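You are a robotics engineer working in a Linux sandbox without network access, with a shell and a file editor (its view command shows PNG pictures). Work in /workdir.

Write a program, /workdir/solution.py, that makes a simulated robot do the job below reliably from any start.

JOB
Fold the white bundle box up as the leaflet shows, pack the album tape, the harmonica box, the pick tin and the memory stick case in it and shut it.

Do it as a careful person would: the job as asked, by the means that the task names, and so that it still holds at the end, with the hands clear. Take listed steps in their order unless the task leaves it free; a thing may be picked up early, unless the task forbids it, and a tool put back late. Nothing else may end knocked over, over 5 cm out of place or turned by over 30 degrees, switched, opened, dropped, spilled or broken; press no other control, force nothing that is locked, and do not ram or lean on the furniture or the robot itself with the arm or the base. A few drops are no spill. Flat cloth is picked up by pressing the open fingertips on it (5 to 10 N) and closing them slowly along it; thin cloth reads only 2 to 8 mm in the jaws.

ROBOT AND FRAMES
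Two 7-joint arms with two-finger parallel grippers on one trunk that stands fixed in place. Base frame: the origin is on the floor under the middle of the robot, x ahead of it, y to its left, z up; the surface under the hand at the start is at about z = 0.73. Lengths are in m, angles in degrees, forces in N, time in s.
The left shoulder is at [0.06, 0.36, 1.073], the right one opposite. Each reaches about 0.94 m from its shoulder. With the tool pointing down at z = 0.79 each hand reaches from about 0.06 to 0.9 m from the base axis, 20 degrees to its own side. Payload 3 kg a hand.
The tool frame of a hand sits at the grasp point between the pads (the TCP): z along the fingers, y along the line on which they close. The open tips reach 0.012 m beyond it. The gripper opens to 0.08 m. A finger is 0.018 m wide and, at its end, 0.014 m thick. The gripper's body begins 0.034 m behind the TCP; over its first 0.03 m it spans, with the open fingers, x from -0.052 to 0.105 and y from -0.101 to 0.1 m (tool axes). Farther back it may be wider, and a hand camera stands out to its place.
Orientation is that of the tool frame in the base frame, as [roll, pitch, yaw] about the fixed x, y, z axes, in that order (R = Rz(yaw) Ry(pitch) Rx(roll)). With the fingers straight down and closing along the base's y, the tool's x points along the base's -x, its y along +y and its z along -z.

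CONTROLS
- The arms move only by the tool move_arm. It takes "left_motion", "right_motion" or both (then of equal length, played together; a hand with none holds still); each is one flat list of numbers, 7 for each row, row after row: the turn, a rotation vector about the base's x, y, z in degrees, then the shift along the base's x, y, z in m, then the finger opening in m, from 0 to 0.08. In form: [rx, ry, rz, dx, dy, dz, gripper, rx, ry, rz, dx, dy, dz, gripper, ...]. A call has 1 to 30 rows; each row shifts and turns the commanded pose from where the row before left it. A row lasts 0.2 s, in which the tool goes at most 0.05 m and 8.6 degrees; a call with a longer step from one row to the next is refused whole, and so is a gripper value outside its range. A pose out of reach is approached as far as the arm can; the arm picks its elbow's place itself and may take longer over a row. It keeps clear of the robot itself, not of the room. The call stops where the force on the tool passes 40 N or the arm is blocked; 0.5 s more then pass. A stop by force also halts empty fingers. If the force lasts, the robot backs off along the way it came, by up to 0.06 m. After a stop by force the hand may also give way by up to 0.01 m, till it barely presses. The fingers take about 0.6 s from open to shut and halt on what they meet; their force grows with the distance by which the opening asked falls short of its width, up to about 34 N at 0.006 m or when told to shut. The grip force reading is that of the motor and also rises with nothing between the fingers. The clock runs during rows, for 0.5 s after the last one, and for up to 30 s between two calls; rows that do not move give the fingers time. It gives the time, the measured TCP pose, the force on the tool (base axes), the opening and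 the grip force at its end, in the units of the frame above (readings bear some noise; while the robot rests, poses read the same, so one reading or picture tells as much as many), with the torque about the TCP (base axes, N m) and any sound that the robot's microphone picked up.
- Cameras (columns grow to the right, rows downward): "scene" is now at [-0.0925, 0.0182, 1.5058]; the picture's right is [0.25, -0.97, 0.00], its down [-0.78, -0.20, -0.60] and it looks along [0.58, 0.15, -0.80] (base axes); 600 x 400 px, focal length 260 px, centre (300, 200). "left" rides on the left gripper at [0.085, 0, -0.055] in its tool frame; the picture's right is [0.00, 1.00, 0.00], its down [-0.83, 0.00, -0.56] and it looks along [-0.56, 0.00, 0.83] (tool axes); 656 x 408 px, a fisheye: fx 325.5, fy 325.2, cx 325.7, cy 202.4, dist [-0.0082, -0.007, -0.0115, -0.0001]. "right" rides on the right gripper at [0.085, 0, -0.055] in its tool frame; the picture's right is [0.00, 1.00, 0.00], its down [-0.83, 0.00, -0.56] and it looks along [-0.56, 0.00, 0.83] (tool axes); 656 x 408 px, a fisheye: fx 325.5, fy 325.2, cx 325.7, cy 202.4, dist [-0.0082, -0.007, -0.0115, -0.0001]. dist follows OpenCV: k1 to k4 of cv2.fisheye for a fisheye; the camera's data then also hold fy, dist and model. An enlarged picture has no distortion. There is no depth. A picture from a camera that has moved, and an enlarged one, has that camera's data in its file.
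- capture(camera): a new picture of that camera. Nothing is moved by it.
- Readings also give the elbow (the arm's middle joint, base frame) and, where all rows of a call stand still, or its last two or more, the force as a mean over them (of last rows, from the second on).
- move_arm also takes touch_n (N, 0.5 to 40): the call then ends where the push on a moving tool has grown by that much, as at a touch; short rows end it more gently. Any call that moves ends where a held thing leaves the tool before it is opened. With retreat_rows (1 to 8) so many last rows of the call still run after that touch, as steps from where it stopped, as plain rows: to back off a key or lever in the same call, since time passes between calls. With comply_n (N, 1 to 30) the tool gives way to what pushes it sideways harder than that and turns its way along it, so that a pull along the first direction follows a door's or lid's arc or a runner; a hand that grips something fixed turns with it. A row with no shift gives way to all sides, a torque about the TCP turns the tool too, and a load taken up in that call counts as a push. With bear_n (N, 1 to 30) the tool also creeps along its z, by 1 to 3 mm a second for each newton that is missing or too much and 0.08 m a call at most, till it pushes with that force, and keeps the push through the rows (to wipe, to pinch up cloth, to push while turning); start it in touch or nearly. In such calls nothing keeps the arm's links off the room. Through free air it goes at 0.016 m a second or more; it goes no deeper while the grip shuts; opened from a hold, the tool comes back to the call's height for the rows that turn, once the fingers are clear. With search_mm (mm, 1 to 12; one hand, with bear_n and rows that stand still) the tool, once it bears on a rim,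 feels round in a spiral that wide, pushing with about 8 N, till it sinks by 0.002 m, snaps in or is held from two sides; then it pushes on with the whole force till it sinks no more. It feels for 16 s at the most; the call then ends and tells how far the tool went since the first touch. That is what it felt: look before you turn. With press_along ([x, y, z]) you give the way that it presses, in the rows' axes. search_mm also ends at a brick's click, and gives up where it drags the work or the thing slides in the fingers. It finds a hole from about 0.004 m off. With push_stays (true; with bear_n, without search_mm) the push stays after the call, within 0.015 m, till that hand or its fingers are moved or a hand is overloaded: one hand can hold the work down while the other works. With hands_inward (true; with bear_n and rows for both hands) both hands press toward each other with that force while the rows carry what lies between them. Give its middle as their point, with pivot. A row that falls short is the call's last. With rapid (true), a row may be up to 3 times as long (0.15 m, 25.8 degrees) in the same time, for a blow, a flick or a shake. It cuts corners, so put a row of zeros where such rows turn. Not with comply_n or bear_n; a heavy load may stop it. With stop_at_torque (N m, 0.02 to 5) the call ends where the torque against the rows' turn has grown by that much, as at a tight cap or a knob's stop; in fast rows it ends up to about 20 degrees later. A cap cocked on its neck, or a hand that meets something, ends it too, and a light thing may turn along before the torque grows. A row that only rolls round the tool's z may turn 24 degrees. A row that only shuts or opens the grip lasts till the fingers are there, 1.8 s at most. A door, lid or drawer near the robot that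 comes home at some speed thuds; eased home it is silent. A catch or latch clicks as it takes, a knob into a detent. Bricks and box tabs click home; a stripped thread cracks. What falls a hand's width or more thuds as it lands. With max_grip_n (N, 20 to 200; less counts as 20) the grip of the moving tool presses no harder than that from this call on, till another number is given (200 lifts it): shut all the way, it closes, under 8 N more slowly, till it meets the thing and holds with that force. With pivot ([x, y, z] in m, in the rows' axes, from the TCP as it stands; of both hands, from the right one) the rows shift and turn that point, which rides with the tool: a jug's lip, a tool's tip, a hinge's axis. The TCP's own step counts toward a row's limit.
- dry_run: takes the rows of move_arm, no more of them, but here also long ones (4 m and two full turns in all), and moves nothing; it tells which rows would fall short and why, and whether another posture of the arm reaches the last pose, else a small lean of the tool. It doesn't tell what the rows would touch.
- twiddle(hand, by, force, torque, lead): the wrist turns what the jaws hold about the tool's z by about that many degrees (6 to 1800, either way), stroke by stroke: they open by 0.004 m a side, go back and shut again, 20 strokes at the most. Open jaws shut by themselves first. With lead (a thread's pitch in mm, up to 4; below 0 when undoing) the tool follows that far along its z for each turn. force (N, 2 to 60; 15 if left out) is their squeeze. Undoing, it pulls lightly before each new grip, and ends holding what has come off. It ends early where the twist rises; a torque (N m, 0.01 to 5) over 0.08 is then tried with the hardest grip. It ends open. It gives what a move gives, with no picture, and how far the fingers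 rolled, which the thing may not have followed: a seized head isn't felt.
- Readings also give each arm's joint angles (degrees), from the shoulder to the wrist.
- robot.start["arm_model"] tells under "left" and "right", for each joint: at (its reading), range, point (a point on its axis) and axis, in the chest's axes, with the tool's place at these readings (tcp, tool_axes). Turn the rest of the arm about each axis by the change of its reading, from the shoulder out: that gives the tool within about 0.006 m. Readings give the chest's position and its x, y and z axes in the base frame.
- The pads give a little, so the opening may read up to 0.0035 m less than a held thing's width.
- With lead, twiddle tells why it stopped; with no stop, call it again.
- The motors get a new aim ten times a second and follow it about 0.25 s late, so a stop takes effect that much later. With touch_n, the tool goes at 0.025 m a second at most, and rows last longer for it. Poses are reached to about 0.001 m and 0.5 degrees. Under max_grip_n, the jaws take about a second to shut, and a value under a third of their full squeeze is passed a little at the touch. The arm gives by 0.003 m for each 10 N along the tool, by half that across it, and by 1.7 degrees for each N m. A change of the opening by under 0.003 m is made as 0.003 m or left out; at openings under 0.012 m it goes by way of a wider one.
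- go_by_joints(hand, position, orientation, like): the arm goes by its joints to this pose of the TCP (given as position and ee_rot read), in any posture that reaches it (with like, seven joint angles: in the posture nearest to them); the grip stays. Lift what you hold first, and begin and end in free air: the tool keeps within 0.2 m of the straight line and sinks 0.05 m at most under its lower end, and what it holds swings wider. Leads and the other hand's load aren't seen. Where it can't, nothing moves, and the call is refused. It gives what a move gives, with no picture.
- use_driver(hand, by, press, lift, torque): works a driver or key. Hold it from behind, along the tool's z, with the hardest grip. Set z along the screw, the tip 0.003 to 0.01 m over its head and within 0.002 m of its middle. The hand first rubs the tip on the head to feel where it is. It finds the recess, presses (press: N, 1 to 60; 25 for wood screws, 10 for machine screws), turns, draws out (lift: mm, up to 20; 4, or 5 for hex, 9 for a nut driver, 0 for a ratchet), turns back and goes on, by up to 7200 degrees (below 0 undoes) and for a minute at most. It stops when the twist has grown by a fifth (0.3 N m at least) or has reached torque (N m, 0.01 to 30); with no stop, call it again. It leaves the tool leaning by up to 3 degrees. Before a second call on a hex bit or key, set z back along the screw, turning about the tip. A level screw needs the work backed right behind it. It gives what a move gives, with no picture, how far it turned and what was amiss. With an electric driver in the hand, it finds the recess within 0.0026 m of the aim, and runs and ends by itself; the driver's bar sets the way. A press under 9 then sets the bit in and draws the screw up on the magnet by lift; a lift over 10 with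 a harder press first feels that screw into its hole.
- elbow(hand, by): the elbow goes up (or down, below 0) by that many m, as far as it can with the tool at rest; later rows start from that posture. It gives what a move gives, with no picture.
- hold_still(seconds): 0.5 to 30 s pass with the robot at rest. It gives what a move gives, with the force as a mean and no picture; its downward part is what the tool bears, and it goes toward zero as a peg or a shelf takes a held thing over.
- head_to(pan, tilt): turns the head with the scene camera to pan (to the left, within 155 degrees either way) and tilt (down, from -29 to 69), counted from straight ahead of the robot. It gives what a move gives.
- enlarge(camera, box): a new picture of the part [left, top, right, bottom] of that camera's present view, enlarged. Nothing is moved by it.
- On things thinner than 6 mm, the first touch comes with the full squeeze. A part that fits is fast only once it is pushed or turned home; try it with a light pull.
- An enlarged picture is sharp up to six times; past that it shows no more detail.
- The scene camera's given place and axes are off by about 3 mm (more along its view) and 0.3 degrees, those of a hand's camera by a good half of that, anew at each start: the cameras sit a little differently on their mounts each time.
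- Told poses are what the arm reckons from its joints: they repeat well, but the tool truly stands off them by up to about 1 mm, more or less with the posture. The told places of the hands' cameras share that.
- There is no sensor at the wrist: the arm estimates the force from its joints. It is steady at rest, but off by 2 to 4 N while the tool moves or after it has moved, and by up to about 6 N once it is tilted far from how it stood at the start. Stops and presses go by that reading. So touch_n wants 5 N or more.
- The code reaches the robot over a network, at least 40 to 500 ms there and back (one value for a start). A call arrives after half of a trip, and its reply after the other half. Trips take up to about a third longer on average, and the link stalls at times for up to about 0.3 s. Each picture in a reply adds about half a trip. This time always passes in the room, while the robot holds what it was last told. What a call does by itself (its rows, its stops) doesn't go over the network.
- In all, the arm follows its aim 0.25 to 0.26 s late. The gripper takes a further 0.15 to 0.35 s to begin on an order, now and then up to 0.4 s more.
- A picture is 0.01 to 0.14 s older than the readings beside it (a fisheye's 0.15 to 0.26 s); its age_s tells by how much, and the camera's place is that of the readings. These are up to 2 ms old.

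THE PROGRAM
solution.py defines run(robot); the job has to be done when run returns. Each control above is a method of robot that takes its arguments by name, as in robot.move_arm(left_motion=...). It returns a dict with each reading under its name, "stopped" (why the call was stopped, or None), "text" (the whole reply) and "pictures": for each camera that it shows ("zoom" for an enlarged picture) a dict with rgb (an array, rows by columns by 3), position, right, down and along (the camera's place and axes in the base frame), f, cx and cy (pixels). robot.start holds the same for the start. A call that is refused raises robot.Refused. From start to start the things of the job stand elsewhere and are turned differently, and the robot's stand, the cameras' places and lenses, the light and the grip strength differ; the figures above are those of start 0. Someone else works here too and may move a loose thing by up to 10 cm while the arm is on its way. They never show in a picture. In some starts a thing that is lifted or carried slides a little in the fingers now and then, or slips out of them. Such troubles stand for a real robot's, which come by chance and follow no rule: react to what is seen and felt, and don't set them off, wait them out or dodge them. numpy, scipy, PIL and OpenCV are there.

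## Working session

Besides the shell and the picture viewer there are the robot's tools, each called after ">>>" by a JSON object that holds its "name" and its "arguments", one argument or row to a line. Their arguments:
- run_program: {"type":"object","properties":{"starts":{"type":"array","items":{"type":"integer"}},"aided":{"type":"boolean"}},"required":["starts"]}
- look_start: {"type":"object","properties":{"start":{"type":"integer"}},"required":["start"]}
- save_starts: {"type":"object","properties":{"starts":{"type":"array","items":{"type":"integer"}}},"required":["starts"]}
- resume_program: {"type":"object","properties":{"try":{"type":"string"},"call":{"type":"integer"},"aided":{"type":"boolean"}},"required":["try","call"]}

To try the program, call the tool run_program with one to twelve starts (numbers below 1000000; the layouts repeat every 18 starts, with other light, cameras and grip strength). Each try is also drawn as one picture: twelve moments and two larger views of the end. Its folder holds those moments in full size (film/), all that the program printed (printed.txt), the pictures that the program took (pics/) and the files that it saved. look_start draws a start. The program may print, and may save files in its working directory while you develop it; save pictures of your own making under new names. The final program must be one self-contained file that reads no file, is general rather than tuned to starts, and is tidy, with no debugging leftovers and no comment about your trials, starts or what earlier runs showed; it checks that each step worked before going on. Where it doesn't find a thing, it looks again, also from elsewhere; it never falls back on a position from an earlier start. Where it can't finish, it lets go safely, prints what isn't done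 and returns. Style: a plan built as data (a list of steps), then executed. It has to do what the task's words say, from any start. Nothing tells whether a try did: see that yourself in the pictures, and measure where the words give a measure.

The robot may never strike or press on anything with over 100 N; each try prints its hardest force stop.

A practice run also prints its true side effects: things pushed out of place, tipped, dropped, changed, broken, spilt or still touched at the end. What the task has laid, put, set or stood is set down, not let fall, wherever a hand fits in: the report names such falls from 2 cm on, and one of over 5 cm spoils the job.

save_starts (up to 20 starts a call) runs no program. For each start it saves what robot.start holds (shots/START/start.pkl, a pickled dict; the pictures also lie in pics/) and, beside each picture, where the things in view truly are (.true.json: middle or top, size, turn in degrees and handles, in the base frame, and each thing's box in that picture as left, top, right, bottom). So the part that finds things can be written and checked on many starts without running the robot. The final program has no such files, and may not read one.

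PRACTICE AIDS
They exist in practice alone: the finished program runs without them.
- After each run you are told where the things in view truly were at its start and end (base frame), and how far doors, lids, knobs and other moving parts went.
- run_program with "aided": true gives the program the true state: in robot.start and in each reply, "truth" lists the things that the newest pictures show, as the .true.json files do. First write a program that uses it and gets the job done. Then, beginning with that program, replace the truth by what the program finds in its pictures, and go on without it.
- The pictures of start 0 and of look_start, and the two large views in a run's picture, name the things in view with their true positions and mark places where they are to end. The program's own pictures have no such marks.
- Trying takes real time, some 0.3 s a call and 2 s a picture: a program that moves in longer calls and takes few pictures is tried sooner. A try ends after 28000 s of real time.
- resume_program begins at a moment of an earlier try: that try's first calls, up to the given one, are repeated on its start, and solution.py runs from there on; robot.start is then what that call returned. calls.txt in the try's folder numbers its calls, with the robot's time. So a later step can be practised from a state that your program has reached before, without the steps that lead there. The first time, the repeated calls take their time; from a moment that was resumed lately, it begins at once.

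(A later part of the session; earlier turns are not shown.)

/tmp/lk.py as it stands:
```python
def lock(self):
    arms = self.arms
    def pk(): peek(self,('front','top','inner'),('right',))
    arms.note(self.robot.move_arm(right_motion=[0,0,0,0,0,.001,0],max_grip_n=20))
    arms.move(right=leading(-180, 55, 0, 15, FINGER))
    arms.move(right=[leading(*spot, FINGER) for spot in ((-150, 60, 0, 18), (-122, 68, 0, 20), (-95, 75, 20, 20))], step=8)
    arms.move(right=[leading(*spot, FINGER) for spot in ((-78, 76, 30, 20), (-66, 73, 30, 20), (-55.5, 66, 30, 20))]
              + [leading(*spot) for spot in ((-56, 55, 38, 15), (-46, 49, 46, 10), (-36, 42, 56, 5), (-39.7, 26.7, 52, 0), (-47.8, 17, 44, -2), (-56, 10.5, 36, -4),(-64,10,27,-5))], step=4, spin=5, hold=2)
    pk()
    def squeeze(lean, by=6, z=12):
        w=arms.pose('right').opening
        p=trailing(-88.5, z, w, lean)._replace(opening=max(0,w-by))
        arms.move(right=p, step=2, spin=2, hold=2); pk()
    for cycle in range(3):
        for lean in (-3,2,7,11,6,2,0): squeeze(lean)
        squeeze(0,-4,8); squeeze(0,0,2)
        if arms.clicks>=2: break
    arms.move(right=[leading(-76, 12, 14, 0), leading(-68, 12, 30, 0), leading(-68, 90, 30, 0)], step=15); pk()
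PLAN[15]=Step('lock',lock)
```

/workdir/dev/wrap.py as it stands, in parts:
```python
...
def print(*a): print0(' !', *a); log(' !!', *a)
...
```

```bash
cd /workdir/dev; sed -n 1,400p src/g_job.py
```

```text
# ---------------------------------------------------------------- the job

HAND_AT = {FAR: "left", NEAR: "right"}
BACK, FRONT = 1, -1
OVER_BACK, OVER_FRONT = hand_rot(90, 0, 12), hand_rot(270, 0, -12)

Pair = namedtuple("Pair", "name hinge width bite_v squeeze twist sweep_v stagger spread stop elbow bend rest")
SIDES = Pair("side", 106.5, 51.0, 50, 20, -20, 0, 28, 76, (103.5, 3), 32, 140, 82)
WINGS = Pair("wing", 102.0, 42.5, 210, 18, -25, 228, 5, 28, (102.5, -1), 20, 168, 92)
# A rising panel's angle, the push on it (N) and the hand's lean, which keeps the floor from lifting.
SWEEP = [(28, 14, 2), (40, 11, -4), (55, 9, -8), (70, 7, -10), (90, 6, -9), (110, 6, 0),
         (125, 6, 7), (140, 6, 10), (155, 8, 13), (168, 10, 13)]


def require(condition, complaint):
    if not condition:
        raise Unfinished(complaint)


def stations(table):
    """Where the box is to lie for each part of the work. Near the robot it goes closer to the leaflet."""
    cramped = np.interp(table.leaflet, (640, 680), (1, 0))
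    wings_x = min(table.leaflet - 160 + 24 * cramped, table.edge + 254)
    wings_yaw = np.interp(wings_x, (500, 520, 590), (23, 34, 40))
    return {"fold": Place(min(table.leaflet - 230 + 11 * cramped, table.edge + 185), table.board + 240, 2 * cramped),
            "wings": Place(wings_x, table.board + 121 + wings_yaw, wings_yaw),
            "pack": Place(np.clip(510, table.edge + 125, table.leaflet - 135), table.board + 125, 5)}


def pad(side, u, v, z, lean, opening, twist=0):
    """The pad of the outer finger, facing the box's middle from that side."""
    rot = hand_rot(180 - 90 * side + twist, side * lean)
    return low((side * u, v, z), rot, opening, RIM * np.sign(twist), opening / 2)


def flank(pair, side, u, z, lean=4):
    """Both fingers' narrow faces, facing the box's middle from that side."""
    return low((side * u, pair.sweep_v + side * pair.stagger, z), hand_rot(180, side * lean), pair.spread, side * RIM)


def on_panel(pair, angle, push):
    """Where a flank has to aim to bear on a rising panel with that push (N)."""
    if angle <= 95:
        return (pair.hinge + pair.width * cos(angle) + 1.5 * sin(angle) - push / 2.1,
                max(1, pair.width * sin(angle) - 1.5 * cos(angle) - 7.5))
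    radius = pair.width - np.interp(angle, (140, 168), (8.5, 19))
    return (pair.hinge + radius * cos(angle) + (1.5 - push / 2.3) * sin(angle),
            1.5 + radius * sin(angle) - (1.5 - push / 2.8) * cos(angle))


def at_ear(side, end, angle, rise=0, gap=0):
    """The outer finger behind an ear that is turned in by that angle.

    At the ear nearest to the left shoulder the hand leans away from it, for the elbow's sake.
    """
    outward, opening, past = (np.interp(angle, *ends) for ends in (
        ((60, 120), (5, -5)), ((60, 120), (36, 14)), ((70, 110), (0, FINGER))))
    u = 108 - 44 * sin(angle) + (1.5 + gap) * cos(angle) - past
    v = 83.3 + 44 * cos(angle) + (1.5 + gap) * sin(angle)
    if (side, end) == (NEAR, BACK):
        outward, opening, rise = -15, 80, rise + 15
    rot = hand_rot(180 - 90 * end, side * outward, end * 12)
    return at((side * u, end * v, 19 + rise), rot, opening, -RIM, side * end * opening / 2)


def palm(u, z, roll, opening=10):
    """The underside of the left gripper's body, laid across the box's back end."""
    return at((u, 89, z), hand_rot(90, roll, 12), opening, depth=46.5)


def trailing(v, z, opening, lean, u=0):
    """The pad of the right hand's finger that faces the lid."""
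    return at((u, v, z), hand_rot(180, 0, -lean), opening, y=-opening / 2)


def leading(v, z, opening, lean, thickness=0.0):
    """The pad (or, with its thickness, the back) of the right hand's finger nearest to the lid."""
    return at((0, v, z), hand_rot(180, 0, -lean), opening, y=opening / 2 + thickness)


def side_grip(z, opening, tilt=0, v=-25, lean=12):
    """The right hand's fingers on both faces of the near side, tilting the box about its front edge."""
    front, raised = np.array([0, -88, 0]), turn("x", tilt)
    return Pose(front + raised.apply((-106.5, v, z) - front), raised * hand_rot(270, 0, -lean), opening)


def flap_pad(v, z, lean, opening, depth=16, u=10):
    """The pad of the left hand's finger that is farthest from the front wall."""
    return at((u, v, z), hand_rot(180, 0, lean), opening, y=opening / 2, depth=depth)


def lifter(v, z, lean=33, opening=0, depth=22, u=10):
    """The back of the left hand's finger that is nearest to the front wall."""
    return at((u, v, z), hand_rot(180, 0, lean), opening, y=-opening / 2 - FINGER - 0.17 * depth, depth=depth)


def lid_end(angle, radius=215):
    """The lid's end, when it swings with the back wall about the floor's edge."""
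    return 86.5 + radius * cos(angle), 1.5 + radius * sin(angle)


def straddle(lean, v=87, z=40):
    """The open left hand astride the box's back edge: one pad behind the back wall, one on the lid."""
    return flap_pad(v, z, lean, 80, 0, 0)


def tucker(v, z):
    """The right fingers' narrow faces, facing the lid."""
    return at((0, v, z), hand_rot(270, 0, -23), 60, -RIM)


class Job:
    def __init__(self, robot):
        self.robot, self.arms = robot, Arms(robot)
        self.box, self.stations, self.goods, self.white = {}, {}, {}, {}
        self.grip, self.hemmed_in = None, set()

    # -------- looking

    def picture(self, camera, white=None):
        return Picture(camera, self.robot.capture(camera=camera)["pictures"][camera], white)

    def adopt(self, state):
        self.box = state
        self.arms.place = Place(state["x"], state["y"], state["yaw"])

    def pictures(self, cameras):
        """New pictures of the resting scene, without the fingers."""
        time.sleep(0.3)
        pictures = [self.picture(camera) for camera in cameras]
        for picture in pictures:
            if picture.camera in HANDS:
                picture.hide_fingers(self.arms.pose(picture.camera).opening)
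        return pictures

    def look(self, cameras, creases=(), afresh=False):
        """Measures the box's place and these creases, starting from the angles given for them."""
        pictures, creases, before = self.pictures(cameras), dict(creases), self.arms.place
        guess = {**self.box, **before._asdict(), **creases}
        fit = fit_creases(pictures, guess, creases, afresh)
        if not fit.convincing:
            sought = seek_box(pictures, guess, 128, 40, PLACE_SPREADS)
            if sought.merit > fit.merit + 30:
                fit = fit_creases(pictures, sought.state, creases, afresh)
        if fit.agreeing < 35:
            raise Trouble("the box is not seen")
        self.adopt(fit.state)
        if not afresh and not self.lies_at(before, 25):
            raise Trouble("the box has moved")
        return fit

    def check(self, cameras, creases=()):
        """Like look(), where the hands hide too much of the box to better what is known of its place."""
        place = self.arms.place
        self.look(cameras, creases)
        self.arms.place = place

    def shows(self, goal):
        """Whether each of these creases was last seen folded by at least its angle."""
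        return all(self.box.get(name, 0) >= angle for name, angle in goal.items())

    def find_blank(self):
        """Finds the blank, if need be with the head turned and the hands elsewhere; then the table and the goods."""
        for pan in (None, 10, 35, -15):
            if pan is not None:
                self.robot.head_to(pan=pan, tilt=52)
                self.arms.move(*(Pose(np.array([520, y + 5 * pan, 310]), hand_rot(180), 80) for y in (420, -200)))
            pictures = self.pictures(CAMERAS)
            spreads = {**PLACE_SPREADS, **mount_spreads(CAMERAS)}
            fit = seek_box(pictures, {"x": 520, "y": 150, "yaw": 0}, 200, 60, spreads)
            if fit.convincing:
                break
        else:
            raise Trouble("the blank is not seen")
        table = survey_table(pictures[0], fit.state)
        for good in GOODS:
            guess = Found((table.edge + table.leaflet) / 2, table.board - 140, 20, FELT, 0, 0)
            self.goods[good] = fit_good(pictures[0], fit.state, good, guess, 270, self.goods.items(), good.faces[:1])[1]
        self.adopt(fit.state)
        self.stations = stations(table)

    def calibrate(self):
        """Finds how the cameras sit on their mounts, from two views of the blank with each hand."""
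        pictures = self.pictures(CAMERAS)
        self.white = {picture.camera: picture.white for picture in pictures}
        self.reach_edges(SIDES)
        fit = fit_box(pictures + self.pictures(HANDS), self.box, {**PLACE_SPREADS, **mount_spreads(CAMERAS)})
        if not fit.convincing:
            raise Trouble("the views of the blank do not agree")
        self.adopt(fit.state)

    # -------- moving the box

    def elbow_out(self, most):
        """How far the left elbow swings out to clear the right arm; less where the table ends close by."""
        return self.roomy(17, most * np.interp(self.stations["fold"].y, (115, 250), (0.55, 1)))

    def roomy(self, tight, wide):
        """A measure that is kept tight where the right hand has to work close to the left shoulder."""
        return np.interp(self.stations["fold"].x, (415, 455), (tight, wide))

    def lies_at(self, place, within):
        """Whether the box lies within so many mm of the place, and within a third as many degrees."""
        miss = np.subtract(self.arms.place, place)
        return np.hypot(miss[0], miss[1]) < within and abs(miss[2]) < within / 3

    def drag_blank(self):
        def fingers(z):
            return low((70, 160, z), hand_rot(180, 0, 10), 0), low((-20, -105, z), hand_rot(180), 0)

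        for _ in range(5):
            self.arms.move(*fingers(130))
            self.look(CAMERAS, afresh=True)
            if self.lies_at(self.stations["fold"], 7):
                return
            self.arms.move(*fingers(12))
            self.arms.move(*fingers(-1), step=4)
            self.arms.slide(HANDS, self.stations["fold"], 3.5)
        raise Trouble("the blank does not follow the fingers")

    def keep_blank_square(self):
        if self.lies_at(self.stations["fold"], 24):
            return
        if self.shows({"near side": 68}):
            self.slide_box("fold")
            self.release_near_side()
        else:
            self.drag_blank()

    def take_near_side(self, v=-25, lean=12):
        self.arms.move(right=[side_grip(z, 30, 0, v, lean) for z in (130, 40)])
        self.arms.move(right=side_grip(40, 0, 0, v, lean), hold=3)
        if not 1.2 < self.arms.pose("right").opening < 8:
            raise Trouble("the near side is not between the fingers")

    def release_near_side(self):
        pose = self.arms.aim("right")._replace(opening=30)
        self.arms.move(right=[pose, pose, pose._replace(point=pose.point + (0, 0, 90))])

    def slide_box(self, station):
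        self.take_near_side()
        self.arms.slide(["right"], self.stations[station], 9)

    # -------- sides and wings

    def start_crease(self, pair, side):
        """Clamps the blank between two pads, one of which lifts its edge till the crease takes a set."""
        arms, edge = self.arms, pair.hinge + pair.width
        opening = 46 if pair is WINGS else 76 if side == FAR else self.roomy(76, 46)
        biter, holder = HAND_AT[side], HAND_AT[-side]

        def pads(u, z, other_u, other_z):
            return {biter: pad(side, u, pair.bite_v, z, 3.5, opening),
                    holder: pad(-side, other_u, pair.bite_v, other_z, 1.5, 80, pair.twist)}

        arms.move(**pads(edge + 13, 30, edge + 13, 30))
        arms.move(**pads(edge + 13, 4, edge + 13, 4), step=10)
        arms.move(**pads(edge + 11, -2, edge + 11, -1), step=3)
        arms.move(**pads(edge - 4, -2, edge - 4, -1), step=3, hold=1)
        u, other_u = (abs(arms.pose(hand).point[0] - pads(0, 0, 0, 0)[hand].point[0]) for hand in (biter, holder))
        u, shortening = u - 7, 0
        arms.move(**pads(u, -2, other_u - 5, -8), step=2, hold=1)
        for z in pair.width * np.array([0.18, 0.3, 0.41, 0.51]):
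            u += shortening - np.clip((pair.squeeze - side * arms.force(biter)[0]) / 1.8, -3, 3)
            shortening = pair.width - np.sqrt(pair.width ** 2 - (z + 1) ** 2)
            u -= shortening
            arms.move(**pads(u, z, other_u - 5, -8), step=2, hold=1)
        arms.move(**pads(edge - 2.5, pair.width / 3, other_u - 5, -4), step=3)
        arms.move(**pads(edge + 1, pair.width / 3, other_u, 0), step=3)
        arms.move(**pads(edge + 13, 12, edge + 13, 8), step=4)
        arms.move(**pads(edge + 13, 40, edge + 13, 40))
        name = f"{SIDE_NAME[side]} {pair.name}"
        self.look(CAMERAS, {name: 9})

    def beside_near_edge(self, pair, v, z, twist=0):
        return pad(NEAR, pair.hinge + pair.width + self.roomy(10, 30), v, z, self.roomy(0, 8), 60, twist)

    def reach_sides(self):
        self.keep_blank_square()
        self.reach_edges(SIDES)

    def reach_edges(self, pair):
        edge = pair.hinge + pair.width
        self.arms.swing("left", pad(FAR, edge + 13, pair.bite_v, 85, 3.5, 76), self.elbow_out(pair.elbow))
        self.arms.swing("right", self.beside_near_edge(pair, pair.bite_v - 90, 85, pair.twist), -5)
        self.arms.move(right=self.beside_near_edge(pair, pair.bite_v, 50, pair.twist))

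    def turn_hands(self, pair):
        """Turns the hands from their pads to their flanks."""
        edge = pair.hinge + pair.width
        self.arms.move([pad(FAR, edge + 12, pair.bite_v, 70, 3.5, 76), flank(pair, FAR, edge + 12, 70)],
                       [self.beside_near_edge(pair, pair.sweep_v - 70, 45),
                        flank(pair, NEAR, edge + 6, 45, self.roomy(0, 6))])

    def raise_panel(self, pair, side):
        """One hand sweeps a panel up and far over, while the other backs the box low on the opposite side."""
        arms, edge = self.arms, pair.hinge + pair.width
        name, opposite = (f"{SIDE_NAME[way]} {pair.name}" for way in (side, -side))
        upright = self.box[opposite] > 60
        stop, height, tilt, clear = (*pair.stop, 19, 28) if upright else (edge - 1, 3, 0, 7)

        def flanks(spot, back, z=height):
            return flank(pair, side, *spot), flank(pair, -side, stop + back, z, tilt)

        def go(path, **manner):
            arms.move(**dict(zip((HAND_AT[side], HAND_AT[-side]), map(list, zip(*path)))), **manner)

        start = max(22, self.box[name] + 8)
        go([flanks((edge + 6, 55, 0), clear, 60), flanks((edge + 6, 12, 0), clear, 12)])
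        go([flanks((edge + 5, 3, 0), min(clear, 9), 3), flanks((*on_panel(pair, start - 8, 8), 2), -4)], step=4)
        go([flanks((*on_panel(pair, angle, push), lean), -push / 2.1)
            for angle, push, lean in SWEEP if start <= angle <= pair.bend], step=4, spin=3)
        arms.wait(5)
        go([*(flanks((*on_panel(pair, angle, 0), 7), 2, 3) for angle in (140, 110)),
            flanks((pair.hinge + 20, pair.width - 8), 9, 4), flanks((edge - 12, pair.width - 8), clear, 8),
            flanks((edge - 12, 70), clear, 60)], step=12)
        self.look(CAMERAS, {name: pair.rest})

    # -------- ears and front wall

    def hold_floor(self):
        self.arms.move(flank(SIDES, FAR, 135, 110), low((-120, -120, 100), hand_rot(180), 60))
        self.keep_blank_square()
        self.arms.move(low((80, 140, 120), hand_rot(180), 60))
        self.arms.swing("left", low((40, 130, 120), OVER_BACK, 36), self.elbow_out(22))
        self.arms.swing("right", low((0, -80, 110), OVER_FRONT, 80), -5)
        self.look(CAMERAS)
        self.arms.move(right=[low((0, -50, z), OVER_FRONT, 80) for z in (90, 10)])
        self.arms.move(right=low((0, -50, -5), OVER_FRONT, 80), step=4)

    def fold_ear(self, side, end):
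        hand, top = ("left", 168) if end == BACK else ("right", 164)
        name = f"{SIDE_NAME[side]} {'back' if end == BACK else 'front'} ear"
        self.arms.move(**{hand: [at_ear(side, end, 0, rise, 17) for rise in (60, 0)]})
        self.arms.move(**{hand: [at_ear(side, end, angle) for angle in (*range(0, 141, 20), top)]}, step=9, hold=5)
        self.arms.move(**{hand: [*(at_ear(side, end, angle) for angle in (140, 115, 90)),
                                 at_ear(side, end, 80, 13, 6), at_ear(side, end, 80, 60, 12)]}, step=25)
        self.look([hand, "scene"], {name: 87, f"{SIDE_NAME[side]} side": 66 if end == BACK else 90})

    def hold_sides(self):
        """Lays the left gripper's body on the back ears, which holds both sides upright and the box down."""
        def prop(u, z):
            return low((u, -45, z), OVER_FRONT, 0, y=-FINGER)

        arms = self.arms
        arms.move([palm(20, 110, 5), palm(20, 72, 5)])
        arms.move([palm(20, 67, 5), palm(10, 62, 5), palm(0, 56, 5), palm(-1, 52, 5)], step=4)
        arms.move(right=[low((0, -50, 8), OVER_FRONT, 80), low((0, -45, 85), OVER_FRONT, 60),
                         prop(-138, 85), prop(-138, 38)])
        arms.move(right=prop(-108, 42), step=7)
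        arms.move([palm(-1, 50, 2.5), palm(-1, 43, 0, 30)], [prop(-108, 42), prop(-120, 42)], step=3, spin=1.5)
        arms.move(right=[prop(-125, 90), low((0, -130, 110), OVER_FRONT, 36)])
        self.look(["right", "scene"], {"far side": 90, "near side": 90})
        require(self.shows({"far side": 83, "near side": 83}), "the sides are not upright")

    def raise_front(self):
        arms = self.arms
        arms.move(right=[trailing(-205, 90, 80, 3), trailing(-203, 8, 80, 3)])
        arms.move(right=[trailing(v, z, 80, 3) for v, z in (
            (-200, -0.5), (-188, -0.5), (-186, 12), (-179.5, 24), (-170, 33))], step=3, hold=1)
        arms.move(right=[trailing(-186, 24, 80, 3), trailing(-200, 10, 80, 8), trailing(-200, 2.5, 80, 10)], step=6)
        arms.move(right=[trailing(*spot) for spot in (
            (-190, 3, 80, 12), (-186, 8, 80, 20), (-181, 18, 80, 25), (-172, 32, 80, 28), (-155, 48, 80, 28),
            (-130, 62, 70, 20), (-108, 68, 45, 10))], step=4, spin=4, hold=2)
        arms.move(right=[trailing(-150, 75, 45, 10), trailing(-170, 100, 30, 10), leading(-180, 100, 0, 10, FINGER)])
        self.look(["right", "scene"], {"front": 31, "top": 3, "inner": 14})

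    def fold_front_over(self):
        """Pushes the front wall upright and its inner half down, till the tabs meet the floor."""
        arms = self.arms
        arms.clicks = 0
        arms.move(right=leading(-180, 55, 0, 15, FINGER))
        arms.move(right=[leading(*spot, FINGER) for spot in (
            (-150, 60, 0, 18), (-122, 68, 0, 20), (-95, 75, 20, 20))], step=8)
        arms.move(right=[leading(*spot, FINGER) for spot in ((-78, 76, 30, 20), (-66, 73, 30, 20), (-55.5, 66, 30, 20))]
                  + [leading(*spot) for spot in (
                      (-56, 55, 38, 15), (-46, 49, 46, 10), (-36, 42, 56, 5), (-39.7, 26.7, 52, 0), (-47.8, 17, 44, -2),
                      (-56, 10.5, 36, -4), (-64, 10, 27, -5))], step=4, spin=5, hold=2)
        require(arms.pose("right").opening < 32, "the inner wall is not down")

    def lock_tabs(self):
        """Squeezes the double wall. Rolling the hand lifts the tabs over the floor; the palm then seats them."""
        def squeeze(lean, by=10.0, z=12):
            opening = arms.pose("right").opening
            arms.move(right=trailing(-88.5, z, opening, lean)._replace(opening=opening - by), step=2, spin=2.5, hold=2)

        arms = self.arms
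        for lean in (-3, 5, 12, 20, 12, 5, 0) * 7:
            squeeze(lean)
            if lean == 0 and not arms.clicks:
                squeeze(0, -1.5, 10)
                squeeze(0, -1, -4 if arms.pose("right").opening < 13 else 8)
            if arms.clicks:
                break
        require(arms.clicks, "the tabs do not click home")
        for by, z in ((10, 12), (-1.5, 10), (-1, -3)):
            squeeze(0, by, z)
        arms.wait(4)
```

```bash
cd /workdir/dev; sed -n 400,700p src/g_job.py; cat src/h_plan.py
```

```text
        arms.wait(4)
        arms.move(right=[leading(-76, 12, 14, 0), leading(-68, 12, 30, 0), leading(-68, 90, 30, 0)], step=15)
        arms.move([palm(-1, 58, 0, 30), palm(0, 170, 0, 30)])
        arms.move(low((60, 160, 150), OVER_BACK, 30), side_grip(130, 30))
        self.look(CAMERAS, {"front": 90, "top": 88, "inner": 92})

    def go_to_wings(self):
        self.arms.move(low((110, 180, 170), OVER_BACK, 30), side_grip(130, 30))
        self.slide_box("wings")

    # -------- flap and back wall

    def go_to_packing(self):
        self.arms.move(low((130, 260, 160), hand_rot(180), 30), side_grip(130, 30))
        self.look(CAMERAS)
        self.slide_box("pack")

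    def fold_flap(self):
        def pinch(swing, bend=113, opening=0, back=0):
            v, z = lid_end(swing, 214 - 3 * min(1, swing / 50))
            return flap_pad(v + (43 + back) * cos(bend), z + (43 + back) * sin(bend), 90 - bend, opening)

        arms = self.arms
        arms.swing("left", flap_pad(340, 110, 20, 80), 0)
        self.look(CAMERAS)
        arms.move([flap_pad(373, 60, 35, 80), flap_pad(373, 22, 35, 80)])
        arms.move(right=side_grip(40, 0, 6), spin=1.5, hold=1)
        arms.move(flap_pad(343, 22, 35, 80), step=10)
        arms.move(right=[side_grip(40, 0), side_grip(36, 0)], step=2, spin=1.5)
        arms.move([flap_pad(300 + 43 * cos(bend), z + 43 * sin(bend), lean, opening) for bend, z, lean, opening in (
            (0, 22, 35, 30), (20, 16, 32, 16), (45, 8, 26, 8), (70, 1, 20, 0), (90, 1, 0, 0), (113, 1, -23, 0))],
            step=5, spin=4, hold=2)
        arms.move([pinch(swing) for swing in (10, 25, 42, 58)], step=14, hold=10)
        arms.move([pinch(35), pinch(24, 100), pinch(24, 100, 20), pinch(24, 95, 40, 35), lifter(345, 120, 25)], step=18)
        self.look(["left", "scene"], {"back": 12, "lid": 5, "flap": 58})
        require(self.lid_reach()[0] > 8, "the lid does not stand off the table")

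    def lid_reach(self):
        """The angle and the radius at which the lid's end stands over the floor's back edge."""
        back, lid = self.box["back"], self.box["back"] + self.box["lid"]
        v, z = 51 * cos(back) + 163 * cos(lid), 51 * sin(back) + 163 * sin(lid)
        return np.degrees(np.arctan2(z, v)), np.hypot(v, z) + 1.5

    def raise_back(self):
        arms, start = self.arms, self.lid_reach()[0]
        v, z = lid_end(max(11.5, start - 1))
        arms.move([lifter(v + 50, z + 70, 25), lifter(v + 38, z), lifter(v + 3, z)], side_grip(36, 0))
        arms.move([lifter(*lid_end(swing)) for swing in np.linspace(start + 7, 102, 7)], step=16, hold=1)
        arms.move([*(lifter(*lid_end(swing)) for swing in (80, 60, 45)), lifter(295, 150), lifter(295, 200, 15)],
                  step=25)
        self.look(CAMERAS, {"back": 35, "lid": 8})

    # -------- packing

    def see_good(self, good, camera="right", span=130, stay=0.0, least=0.9):
        """Looks for a thing within span of where it was last seen, and tells whether it is there."""
        time.sleep(0.3)
        picture, found = self.picture(camera, self.white[camera]), self.goods[good]
        others = [(other, self.goods[other]) for other in GOODS[:GOODS.index(good)]]
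        for _ in range(2):
            score, found = fit_good(picture, self.box, good, found, span, others, stay=stay)
            floor = self.floor_under(good, found, picture)
            if score < 0.8 or floor == found.floor:
                break
            found, span = found._replace(floor=floor), 30
        if score >= least:
            self.goods[good] = found
        return score >= least

    def floor_under(self, good, found, picture):
        if np.all(abs(self.in_box(corners(good, found).mean(0)))[:2] < (106, 86)):
            return CARD
        around = corners(good._replace(length=good.length + 30),
                         found._replace(width=found.width + 30, floor=0, height=0))
        return 0 if is_table(picture.colours(picture.pixels(around, self.box))).mean() > 0.7 else FELT

    def in_box(self, points):
        return to_box(Pose(points, Rotation.identity(), 0), self.arms.place).point

    def find_good(self, good):
        """Looks down on a thing. If it is not where it was, it is sought from high over the box and the board."""
        for least in (1.1, 0.85):
            for rise in (70, 20):
                self.hover(good, rise)
                if self.see_good(good, least=least):
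                    return
            for camera, u, v in (("right", 40, -100), ("right", 0, -300), ("right", -150, -250), ("scene", -100, -420)):
                self.arms.move(right=Pose(np.array([u, v, 250]), hand_rot(180), 60))
                if self.see_good(good, camera, 330, least=least):
                    return
        raise Trouble(f"the {good.name} is not seen")

    def over(self, good, z, opening):
        """The right hand ready to grip a thing, at that height over the table."""
        found = self.goods[good]
        heading = (found.yaw - 140) % 180 + 140
        return to_box(Pose(np.array([found.x, found.y, z]), hand_rot(heading), opening), self.arms.place)

    def hover(self, good, rise):
        found = self.goods[good]
        z = TIP + max(62, found.floor + found.height + 20) + rise
        spare = 9 if found.floor == CARD or good in self.hemmed_in else 22
        self.arms.move(right=self.over(good, z, min(80, found.width + spare)))

    def come_over(self, good):
        """Brings the open hand close over a thing, and makes sure that the thing is still there."""
        for _ in range(5):
            before = self.goods[good]
            self.hover(good, 0)
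            if not self.see_good(good, stay=0.3):
                self.find_good(good)
            elif np.hypot(*np.subtract(self.goods[good], before)[:2]) < 6:
                return
        raise Trouble(f"the {good.name} is not seen clearly")

    def descend(self, good):
        """Brings the fingers down beside a thing, and gives the TCP's height over its underside.

        If they meet something next to it, a shallow bite will do; else the next try is narrower, or turned.
        """
        arms, found = self.arms, self.goods[good]
        grip = TIP + (found.height - 20 if found.height > 40 else found.height / 2 - 1)
        try:
            arms.move(right=self.over(good, found.floor + grip, arms.aim("right").opening), step=5, touch_n=9)
        except Trouble:
            grip = arms.pose("right").point[2] + 1.5 - found.floor
            if grip > TIP + found.height - 4:
                self.hemmed_in.add(good)
                self.goods[good] = found._replace(yaw=found.yaw + 60 * (good is TIN))
                raise
            arms.move(right=self.over(good, found.floor + grip, arms.aim("right").opening))
        return grip

    def pick(self, good):
        """Grips a thing from above and lifts it."""
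        arms, found, grip = self.arms, self.goods[good], self.descend(good)
        arms.move(right=self.over(good, found.floor + grip, found.width - 8), hold=3)
        if abs(arms.pose("right").opening - found.width) > 4:
            raise Trouble(f"the {good.name} is not between the fingers")
        self.grip = (good, grip)
        arms.move(right=self.over(good, 71 + grip, found.width - 8), step=20, carrying=True)

    def carry_over(self, good, v):
        """Brings the held thing over the box. Gives u and v for the hand, allowing for a slide in the fingers."""
        arms, width, grip = self.arms, self.goods[good].width, self.grip[1]
        spot, way = np.array([good.u, v]), np.array([cos(good.camera), sin(good.camera)])
        midway = spot if good is TIN else spot - (spot @ way + 10) * way
        arms.move(right=Pose(np.r_[midway, 71 + grip], hand_rot(good.camera), width - 8), step=25, carrying=True)
        if arms.pose("right").opening < width - 4:
            raise Trouble(f"the {good.name} has slipped out")
        self.check(["left", "scene"])
        if good is TIN:
            return spot
        slid = near_end(self.picture("right", self.white["right"]), self.box, good,
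                        arms.measured("right").point - (0, 0, grip), arms.place.yaw + good.camera) - good.length / 2
        return spot - way * (slid if 3 < abs(slid) < 27 else 0)

    def lower(self, good, pose):
        """Lowers the held thing till it stands, at the pose or on something a little higher."""
        try:
            self.arms.move(right=pose, step=5, spin=2, carrying=True, touch_n=9)
        except Trouble:
            if self.arms.pose("right").point[2] > pose.point[2] + 26:
                raise
        x, y, _ = self.arms.measured("right").point
        self.goods[good] = self.goods[good]._replace(x=x, y=y, yaw=self.arms.place.yaw + good.camera, floor=CARD)
        self.grip = None

    def set_down(self, good):
        arms, width, grip = self.arms, self.goods[good].width, self.grip[1]
        pose = Pose(np.r_[self.carry_over(good, good.v), 69 + grip], hand_rot(good.camera), width - 8)
        arms.move(right=pose, carrying=True)
        self.lower(good, pose._replace(point=pose.point - (0, 0, 69 - CARD)))
        arms.move(right=arms.aim("right")._replace(opening=width + 7), hold=2)
        arms.move(right=pose._replace(point=pose.point + (0, 0, 40), opening=width + 7), step=15)

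    def lay_down(self, good):
        """Stands the tape aslant in the box, lowers it onto its face with one finger and slides it forward."""
        def slanting(z, lean, opening=self.goods[good].width - 8):
            return at((u, 5, z), hand_rot(180, 0, -lean), opening, y=-self.goods[good].width / 2, depth=TIP - grip)

        def behind(v, z):
            return Pose(np.array([u, v, z]), hand_rot(180), 0)

        arms, grip = self.arms, self.grip[1]
        u = self.carry_over(good, 13)[0]
        arms.move(right=slanting(69, 3), carrying=True)
        self.lower(good, slanting(CARD - 0.5, 21))
        arms.move(right=slanting(CARD, 21, 70), hold=1)
        arms.move(right=trailing(-53, 26, 70, 8, u), step=4, spin=3)
        arms.move(right=[behind(-10, 90)._replace(opening=70), behind(65, 90), behind(65, 27)])
        arms.move(right=behind(good.v + 45, 25), step=6)
        arms.move(right=[behind(good.v + 50, 30), behind(good.v + 50, 110), behind(good.v, 130)._replace(opening=60)])

    def is_packed(self, good):
        u, v, z = self.in_box(corners(good, self.goods[good])).T
        return abs(u).max() < 103 and v.min() > -74 and v.max() < 84 and z.max() < 50

    def pack(self, good):
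        self.find_good(good)
        for _ in range(3):
            miss = self.in_box(corners(good, self.goods[good]).mean(0))[:2] - (good.u, good.v)
            if self.is_packed(good) and np.hypot(*miss) < 10:
                break
            self.come_over(good)
            self.pick(good)
            (self.lay_down if self.goods[good].height > 40 else self.set_down)(good)
            if not self.see_good(good, span=60):
                self.find_good(good)
        require(self.is_packed(good), f"the {good.name} does not lie in the box")

    # -------- shutting

    def swing_lid(self):
        """Swings the back wall upright and the lid half over the box, which the right hand holds meanwhile."""
        def on_lid(angle, radius):
            return lifter(86.5 - radius * sin(angle) + 1.5 * cos(angle), 52.5 + radius * cos(angle) + 1.5 * sin(angle),
                          33, 80, 0, 0)

        arms = self.arms
        arms.move(lifter(310, 190, 20, 80, u=0), side_grip(130, 30, 0, -50, 28))
        self.look(CAMERAS, {name: self.box[name] for name in ("back", "lid")})
        self.take_near_side(-50, 28)
        (start, radius), creased = self.lid_reach(), self.box["lid"] > 25
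        ends = [lid_end(swing, radius) for swing in np.linspace(np.clip(start - 9, 21, 80), 122 if creased else 100, 7)]
        arms.move(lifter(ends[0][0] + 24, ends[0][1] - 3, 33, 80, u=0), side_grip(36, 0, 0, -50, 28))
        arms.move([lifter(*end, 33, 80, u=0) for end in ends], step=16, hold=1)
        arms.move([on_lid(45, 150), on_lid(47, 102)] if creased else [on_lid(30, 130), on_lid(42, 102)], step=10)
        arms.move(right=side_grip(42, 20, 0, -50, 28), hold=2)
        arms.move(right=[side_grip(80, 20, 0, -80, 28), Pose(np.array([-100, -190, 110]), hand_rot(270, 0, -20), 60),
                         tucker(-170, 110)], step=25)
        arms.move(on_lid(55, 82), step=6)

    def lower_lid(self):
        """Brings the flap over the front wall. The box may slide off the rear pad; tucking pushes it back there."""
        self.swing_lid()
        self.arms.move([straddle(33, 95), straddle(33)], step=6, spin=3, hold=1)
        self.check(["right", "scene"], {"back": 90, "lid": 63})
        if not self.shows({"back": 78, "lid": 50}):
            raise Trouble("the lid is not over the box")

    def tuck_flap(self, rise):
        """Bends the flap in over the front wall and lowers the lid. Tells whether both hands got there freely."""
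        arms = self.arms
        arms.move(right=[tucker(-135, 128), tucker(-102, 124 + rise)], step=15)
        arms.move(right=[tucker(-88, 106 + rise), tucker(-66, 91 + rise)], step=4)
        arms.move(straddle(23), tucker(-67.5, 73), step=3, spin=1.5, hold=1)
        if arms.pose("right").point[1] > arms.aim("right").point[1] - 7:
            arms.move(straddle(16), tucker(-74, 67), step=3, spin=1.5, hold=1)
            if arms.force("left")[2] < 13:
                return True
        arms.move(straddle(33), tucker(-120, 80), step=8, spin=3)
        return False

    def shut_lid(self):
        arms = self.arms
        if not any(self.tuck_flap(rise) for rise in (0, 6, -5)):
            raise Trouble("the flap does not go behind the front wall")
        arms.move(right=tucker(-110, 70), step=8)
        arms.move([straddle(10), straddle(7.5)], step=3, spin=1.5, hold=5)
        arms.move([straddle(10, 94, 50), straddle(10, 120, 160)], [tucker(-115, 70), tucker(-170, 150)], step=15)
        self.look(CAMERAS, {"back": 90, "lid": 90})

    # -------- after trouble

    def let_go(self):
        """Puts back what is held, opens the fingers and draws both hands up; if that fails, away from the robot."""
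        arms = self.arms
        held, self.grip = self.grip, None
        if held and arms.pose("right").opening > self.goods[held[0]].width - 4:
            (good, grip), pose = held, arms.aim("right")
            found = self.goods[good]
            with suppress(Trouble, self.robot.Refused):
                pose.point[2] = 71 + grip
                arms.move(right=[pose, self.over(good, 71 + grip, pose.opening)], step=20, carrying=True)
                arms.move(right=self.over(good, found.floor + grip, pose.opening), step=5, touch_n=9)
        for hand, ahead in (("right", 0), ("left", 0), ("right", 50), ("left", 0)):
            pose = arms.measured(hand)
            if pose.point[2] < 170:
                opened = pose._replace(opening=min(80, pose.opening + 10))
                drawn = pose.point + pose.rot.apply([0, 0, -50]) + (ahead, 0, 0)
                with suppress(Trouble, self.robot.Refused):
                    arms.follow({hand: [opened, opened, opened._replace(point=drawn),
                                        opened._replace(point=np.r_[drawn[:2], max(drawn[2], 190)])]}, step=15)

    def look_afresh(self, creases):
        """Brings both hands high over the box, and finds it and the angles of these creases again."""
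        self.arms.swing("left", Pose(np.array([70, 250, 250]), hand_rot(180), 60), 0)
        self.arms.swing("right", Pose(np.array([-30, -130, 210]), hand_rot(180), 60), 0)
        self.look(CAMERAS, {name: self.box.get(name, 0) for name in creases}, afresh=True)


# ---------------------------------------------------------------- the plan

# A goal names creases and the least angles that they have to show. A step or stage is skipped where
# its goal is already met. A stage is begun anew when one of its steps breaks off.
Step = namedtuple("Step", "what action arguments goal", defaults=[(), {}])
Stage = namedtuple("Stage", "what goal steps")

PLAN = [
    Stage("look round", {}, [
        Step("find the blank and the goods", Job.find_blank)]),
    Stage("lay the blank ready", {}, [
        Step("lay the blank square", Job.drag_blank),
        Step("calibrate the cameras", Job.calibrate)]),
    Stage("raise the sides", {"far side": 68, "near side": 68}, [
        Step("reach the sides", Job.reach_sides),
        Step("start the far side's crease", Job.start_crease, (SIDES, FAR), {"far side": 5}),
        Step("start the near side's crease", Job.start_crease, (SIDES, NEAR), {"near side": 5}),
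        Step("turn the hands", Job.turn_hands, (SIDES,)),
        Step("raise the far side", Job.raise_panel, (SIDES, FAR), {"far side": 68}),
        Step("raise the near side", Job.raise_panel, (SIDES, NEAR), {"near side": 68})]),
    Stage("fold the ears in and lock the front wall over them", {"front": 84}, [
        Step("hold the floor down", Job.hold_floor),
        Step("fold the near back ear", Job.fold_ear, (NEAR, BACK), {"near back ear": 75}),
        Step("fold the far back ear", Job.fold_ear, (FAR, BACK), {"far back ear": 75}),
        Step("hold the sides upright", Job.hold_sides),
        Step("fold the near front ear", Job.fold_ear, (NEAR, FRONT), {"near front ear": 75}),
        Step("fold the far front ear", Job.fold_ear, (FAR, FRONT), {"far front ear": 75}),
        Step("raise the front wall", Job.raise_front, (), {"front": 18}),
        Step("fold the front wall over", Job.fold_front_over),
        Step("lock its tabs", Job.lock_tabs)]),
    Stage("fold the lid's wings", {"far wing": 80, "near wing": 80}, [
        Step("bring the lid within reach", Job.go_to_wings),
        Step("let go of the box", Job.release_near_side),
        Step("reach the wings", Job.reach_edges, (WINGS,)),
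        Step("start the far wing's crease", Job.start_crease, (WINGS, FAR), {"far wing": 5}),
        Step("start the near wing's crease", Job.start_crease, (WINGS, NEAR), {"near wing": 5}),
        Step("turn the hands", Job.turn_hands, (WINGS,)),
        Step("raise the far wing", Job.raise_panel, (WINGS, FAR), {"far wing": 80}),
        Step("raise the near wing", Job.raise_panel, (WINGS, NEAR), {"near wing": 80})]),
    Stage("fold the lid's flap and raise the back wall", {"flap": 45, "back": 22}, [
        Step("bring the box to the goods", Job.go_to_packing),
        Step("fold the flap", Job.fold_flap, (), {"flap": 45}),
        Step("raise the back wall", Job.raise_back, (), {"back": 22}),
        Step("let go of the box", Job.release_near_side)]),
    *(Stage(f"pack the {good.name}", {}, [Step(f"pack the {good.name}", Job.pack, (good,))]) for good in GOODS),
    Stage("shut the lid", {"back": 84, "lid": 85}, [
        Step("swing the lid over the box", Job.lower_lid),
        Step("tuck the flap in and press the lid home", Job.shut_lid)]),
]


def take_step(job, step):
    """Takes a step, and takes it again if it has run its course without result."""
    if step.goal and job.shows(step.goal):
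        return
    for _ in range(3):
        try:
            step.action(job, *step.arguments)
            require(job.shows(step.goal), "the card has sprung back")
            return
        except Unfinished as complaint:
            print(f"{step.what}: {complaint}")
    raise Trouble(f"could not {step.what}")


def perform(job, stage):
    """Works through a stage, and tells whether it got done. Whatever goes wrong, the hands let go safely."""
    creases = {name for part in (stage, *stage.steps) for name in part.goal}
    for attempt in range(4):
        try:
            if attempt and job.stations:
                job.look_afresh(sorted(creases))
                if stage.goal and job.shows(stage.goal):
                    return True
            for step in stage.steps:
                take_step(job, step)
            if job.shows(stage.goal):
                return True
        except Exception as trouble:
            print(f"{stage.what}: {trouble}")
        job.let_go()
    return False


def run(robot):
    job = Job(robot)
    for number, stage in enumerate(PLAN):
        if not perform(job, stage):
            print("Not done: " + "; ".join(rest.what for rest in PLAN[number:]))
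            return
    print("The box is folded, packed and shut.")
```

```bash
cd /workdir; ls runs/119_start115 runs/119_start115/film runs/119_start109/film; ls runs/119_start115/pics | wc -l; cat dev/build.py; cat dev/pics.py; cat dev/lk.py; cat dev/lt.py
```

```text
runs/119_start109/film:
00_0s.png
01_31s.png
02_73s.png
03_127s.png
04_192s.png
05_250s.png
06_358s.png
07_409s.png
08_452s.png
09_544s.png
10_611s.png
11_669s.png

runs/119_start115:
calls.txt
film
film.png
pics
printed.txt
solution.py

runs/119_start115/film:
00_0s.png
01_21s.png
02_51s.png
03_74s.png
04_104s.png
05_153s.png
06_196s.png
07_245s.png
08_318s.png
09_373s.png
10_410s.png
11_465s.png
124
#!/usr/bin/env python3
# build.py final | build.py [last] | build.py RUN_START first [last] [extra.py]
import sys,glob,pickle,base64
src=''.join(open(f).read() for f in sorted(glob.glob('/workdir/dev/src/*.py'))); a=sys.argv[1:]
extra=''.join(open(x).read() for x in a if x.endswith('.py')); a=[x for x in a if not x.endswith('.py')]
if a!=['final']:
    res,first,last=None,0,99
    if a and '_' in a[0]:
        r,s=a[0].split('_'); d=f'/workdir/runs/{r}_start{s}'; first=int(a[1]); last=int(a[2]) if len(a)>2 else 99
        c,st=pickle.load(open(d+'/dev.pkl','rb'))['states'][first]; res=(c,base64.b64encode(st).decode()); print('try',d.split('/')[-1],'call',c)
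    elif a: last=int(a[0])
    src+=open('/workdir/dev/wrap.py').read()+f'\nRESUME={res!r}\nFIRST,LAST={first},{last}\n'+extra
compile(src,'solution.py','exec'); open('/workdir/solution.py','w').write(src)
# pics.py cols scale RUN_START:call[,call..] ...   (pictures by call number)
import sys,re,glob
from PIL import Image,ImageDraw
def files(run):
    r,s=run.split('_'); d=f'/workdir/runs/{r}_start{s}'
    caps=[int(l.split()[0].rstrip(':.')) for l in open(d+'/calls.txt') if re.match(r'\s*\d+',l) and re.search(r'capture|enlarge',l)]
    fs=[f for f in sorted(glob.glob(d+'/pics/*.png'),key=lambda f:int(f.split('/')[-1].split('_')[0])) if '/000_' not in f]
    return dict(zip(caps[::-1],fs[::-1]))
if __name__=='__main__':
    cols,sc=int(sys.argv[1]),float(sys.argv[2]); ims=[]
    for a in sys.argv[3:]:
        run,cs=a.split(':'); F=files(run)
        for c in cs.split(','):
            im=Image.open(F[int(c)]).convert('RGB').resize((int(640*sc),int(400*sc)),Image.LANCZOS); ImageDraw.Draw(im).text((3,3),f'{run}:{c}',fill=(255,255,0)); ims.append(im)
    w,h=ims[0].size; W=Image.new('RGB',(w*cols,h*-(-len(ims)//cols)))
    for i,im in enumerate(ims): W.paste(im,(i%cols*w,i//cols*h))
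    W.save('/tmp/a.png')
# offline looks: from lk import *; L=looks('109_0')
import sys; sys.path.insert(0,'/workdir/dev')
from vt import *
from pics import files
def looks(run):
    r,s=run.split('_'); d=pickle.load(open(f'/workdir/runs/{r}_start{s}/dev.pkl','rb')); F=files(run); out=[]
    for l in d['looks']:
        if 'white bundle box' not in l['truth']: continue
        l['files']=[F[c] for c in range(l['calls'][0],l['calls'][1]+1) if c in F]; l['run']=run
        T=l['truth']; b=T['white bundle box']; l['true']={**l['state'],**{n:T[n]['now'] for n in PANELS if n in l['fresh']}}; out.append(l)
    return out
def pictures(l): return [pic(f) for f in l['files']]
if __name__=='__main__':
    ims=[]
    for a in sys.argv[1:]:
        run,call=a.split(':'); l=[l for l in looks(run) if l['calls'][0]<=int(call)<=l['calls'][1] or l['step']==int(call)][-1]
        for p in pictures(l):
            im=overlay(p,l['state'],2,2)
            c=p.pixels(np.array([[l['state']['x'],l['state']['y']+60,0]]),l['state'])[0]*2
            ims.append(im.crop((c[0]-220,c[1]-150,c[0]+220,c[1]+150)).resize((600,409)) if p.camera=='scene' else im.resize((656,408),Image.LANCZOS))
    sheet(ims,3)
# lt.py [-a] RUN_START ... : redo the looks offline
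from lk import *
def short(n): return ''.join(w[0] for w in n.split()) if ' ' in n else n
def prep(l):
    ps=pictures(l); r,s=l['run'].split('_'); J=pickle.load(open(f'/workdir/runs/{r}_start{s}/dev.pkl','rb'))['joints']; j=[x for c,x in J if c<l['calls'][0]]
    for p in ps:
        if p.camera!='scene' and j: p.hide_fingers(1000*j[-1][p.camera+'_opening'])
    return ps
def redo(l):
    t0=time.process_time(); f=fit_creases(prep(l),l['guess'],l['creases']); T=l['truth']; b=T['white bundle box']
    e=turn('z',-f.state['yaw']).apply([f.state['x']-1000*b['centre'][0],f.state['y']-1000*b['centre'][1],0]); bad=np.hypot(*e[:2])>4 and 'white bundle box' in l['fresh'] or abs(f.state['yaw']-b['yaw'])>1.5 or f.conflicting>12
    s=f"{l['run']} {l['step']} n{f.agreeing}-{f.conflicting} e{e[:2]} y{f.state['yaw']-b['yaw']:.1f} {time.process_time()-t0:.0f}s"
    for n in l['creases']:
        t=T[n]['now'] if n in l['fresh'] else np.nan; s+=f" {short(n)}={f.state[n]:.0f}~{f.doubt[n]:.0f}/{t:.0f}"; bad|=abs(t-f.state[n])>5 and f.doubt[n]<6 and not (l['step']==35 and n=='lid' and t>88 and f.state[n]>88) or abs(t-f.state[n])>9 and l['step']!=35
    return bad,s,f.agreeing,f.conflicting
if __name__=='__main__':
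    from multiprocessing import Pool
    L=[l for a in sys.argv[1:] if a!='-a' for l in looks(a)]; R=Pool(2).map(redo,L)
    for bad,s,*_ in R:
        if bad or '-a' in sys.argv: print(s)
    print(len(R),'looks; agreeing pct',np.percentile([r[2] for r in R],[0,5,50]),'conflicts',np.percentile([r[3] for r in R],[50,90,100]))
```

```bash
cd /workdir; python3 -c "
from PIL import Image,ImageDraw
ims=[]
for s in (109,110,111,112,113,114,116,118,120):
    import glob
    fs=sorted(glob.glob(f'runs/119_start{s}/film/*.png'))
    for f in fs[-2:]:
        im=Image.open(f).convert('RGB'); print(im.size) if s==109 else 0
        im=im.resize((400,300)); ImageDraw.Draw(im).text((3,3),f'{s} '+f.split('/')[-1],fill=(255,255,0)); ims.append(im)
W=Image.new('RGB',(400*4,300*5))
for i,im in enumerate(ims): W.paste(im,(i%4*400,i//4*300))
W.save('/tmp/a.png')
"; cd dev; python3 build.py 12
```

```text
(640, 400)
(640, 400)
```

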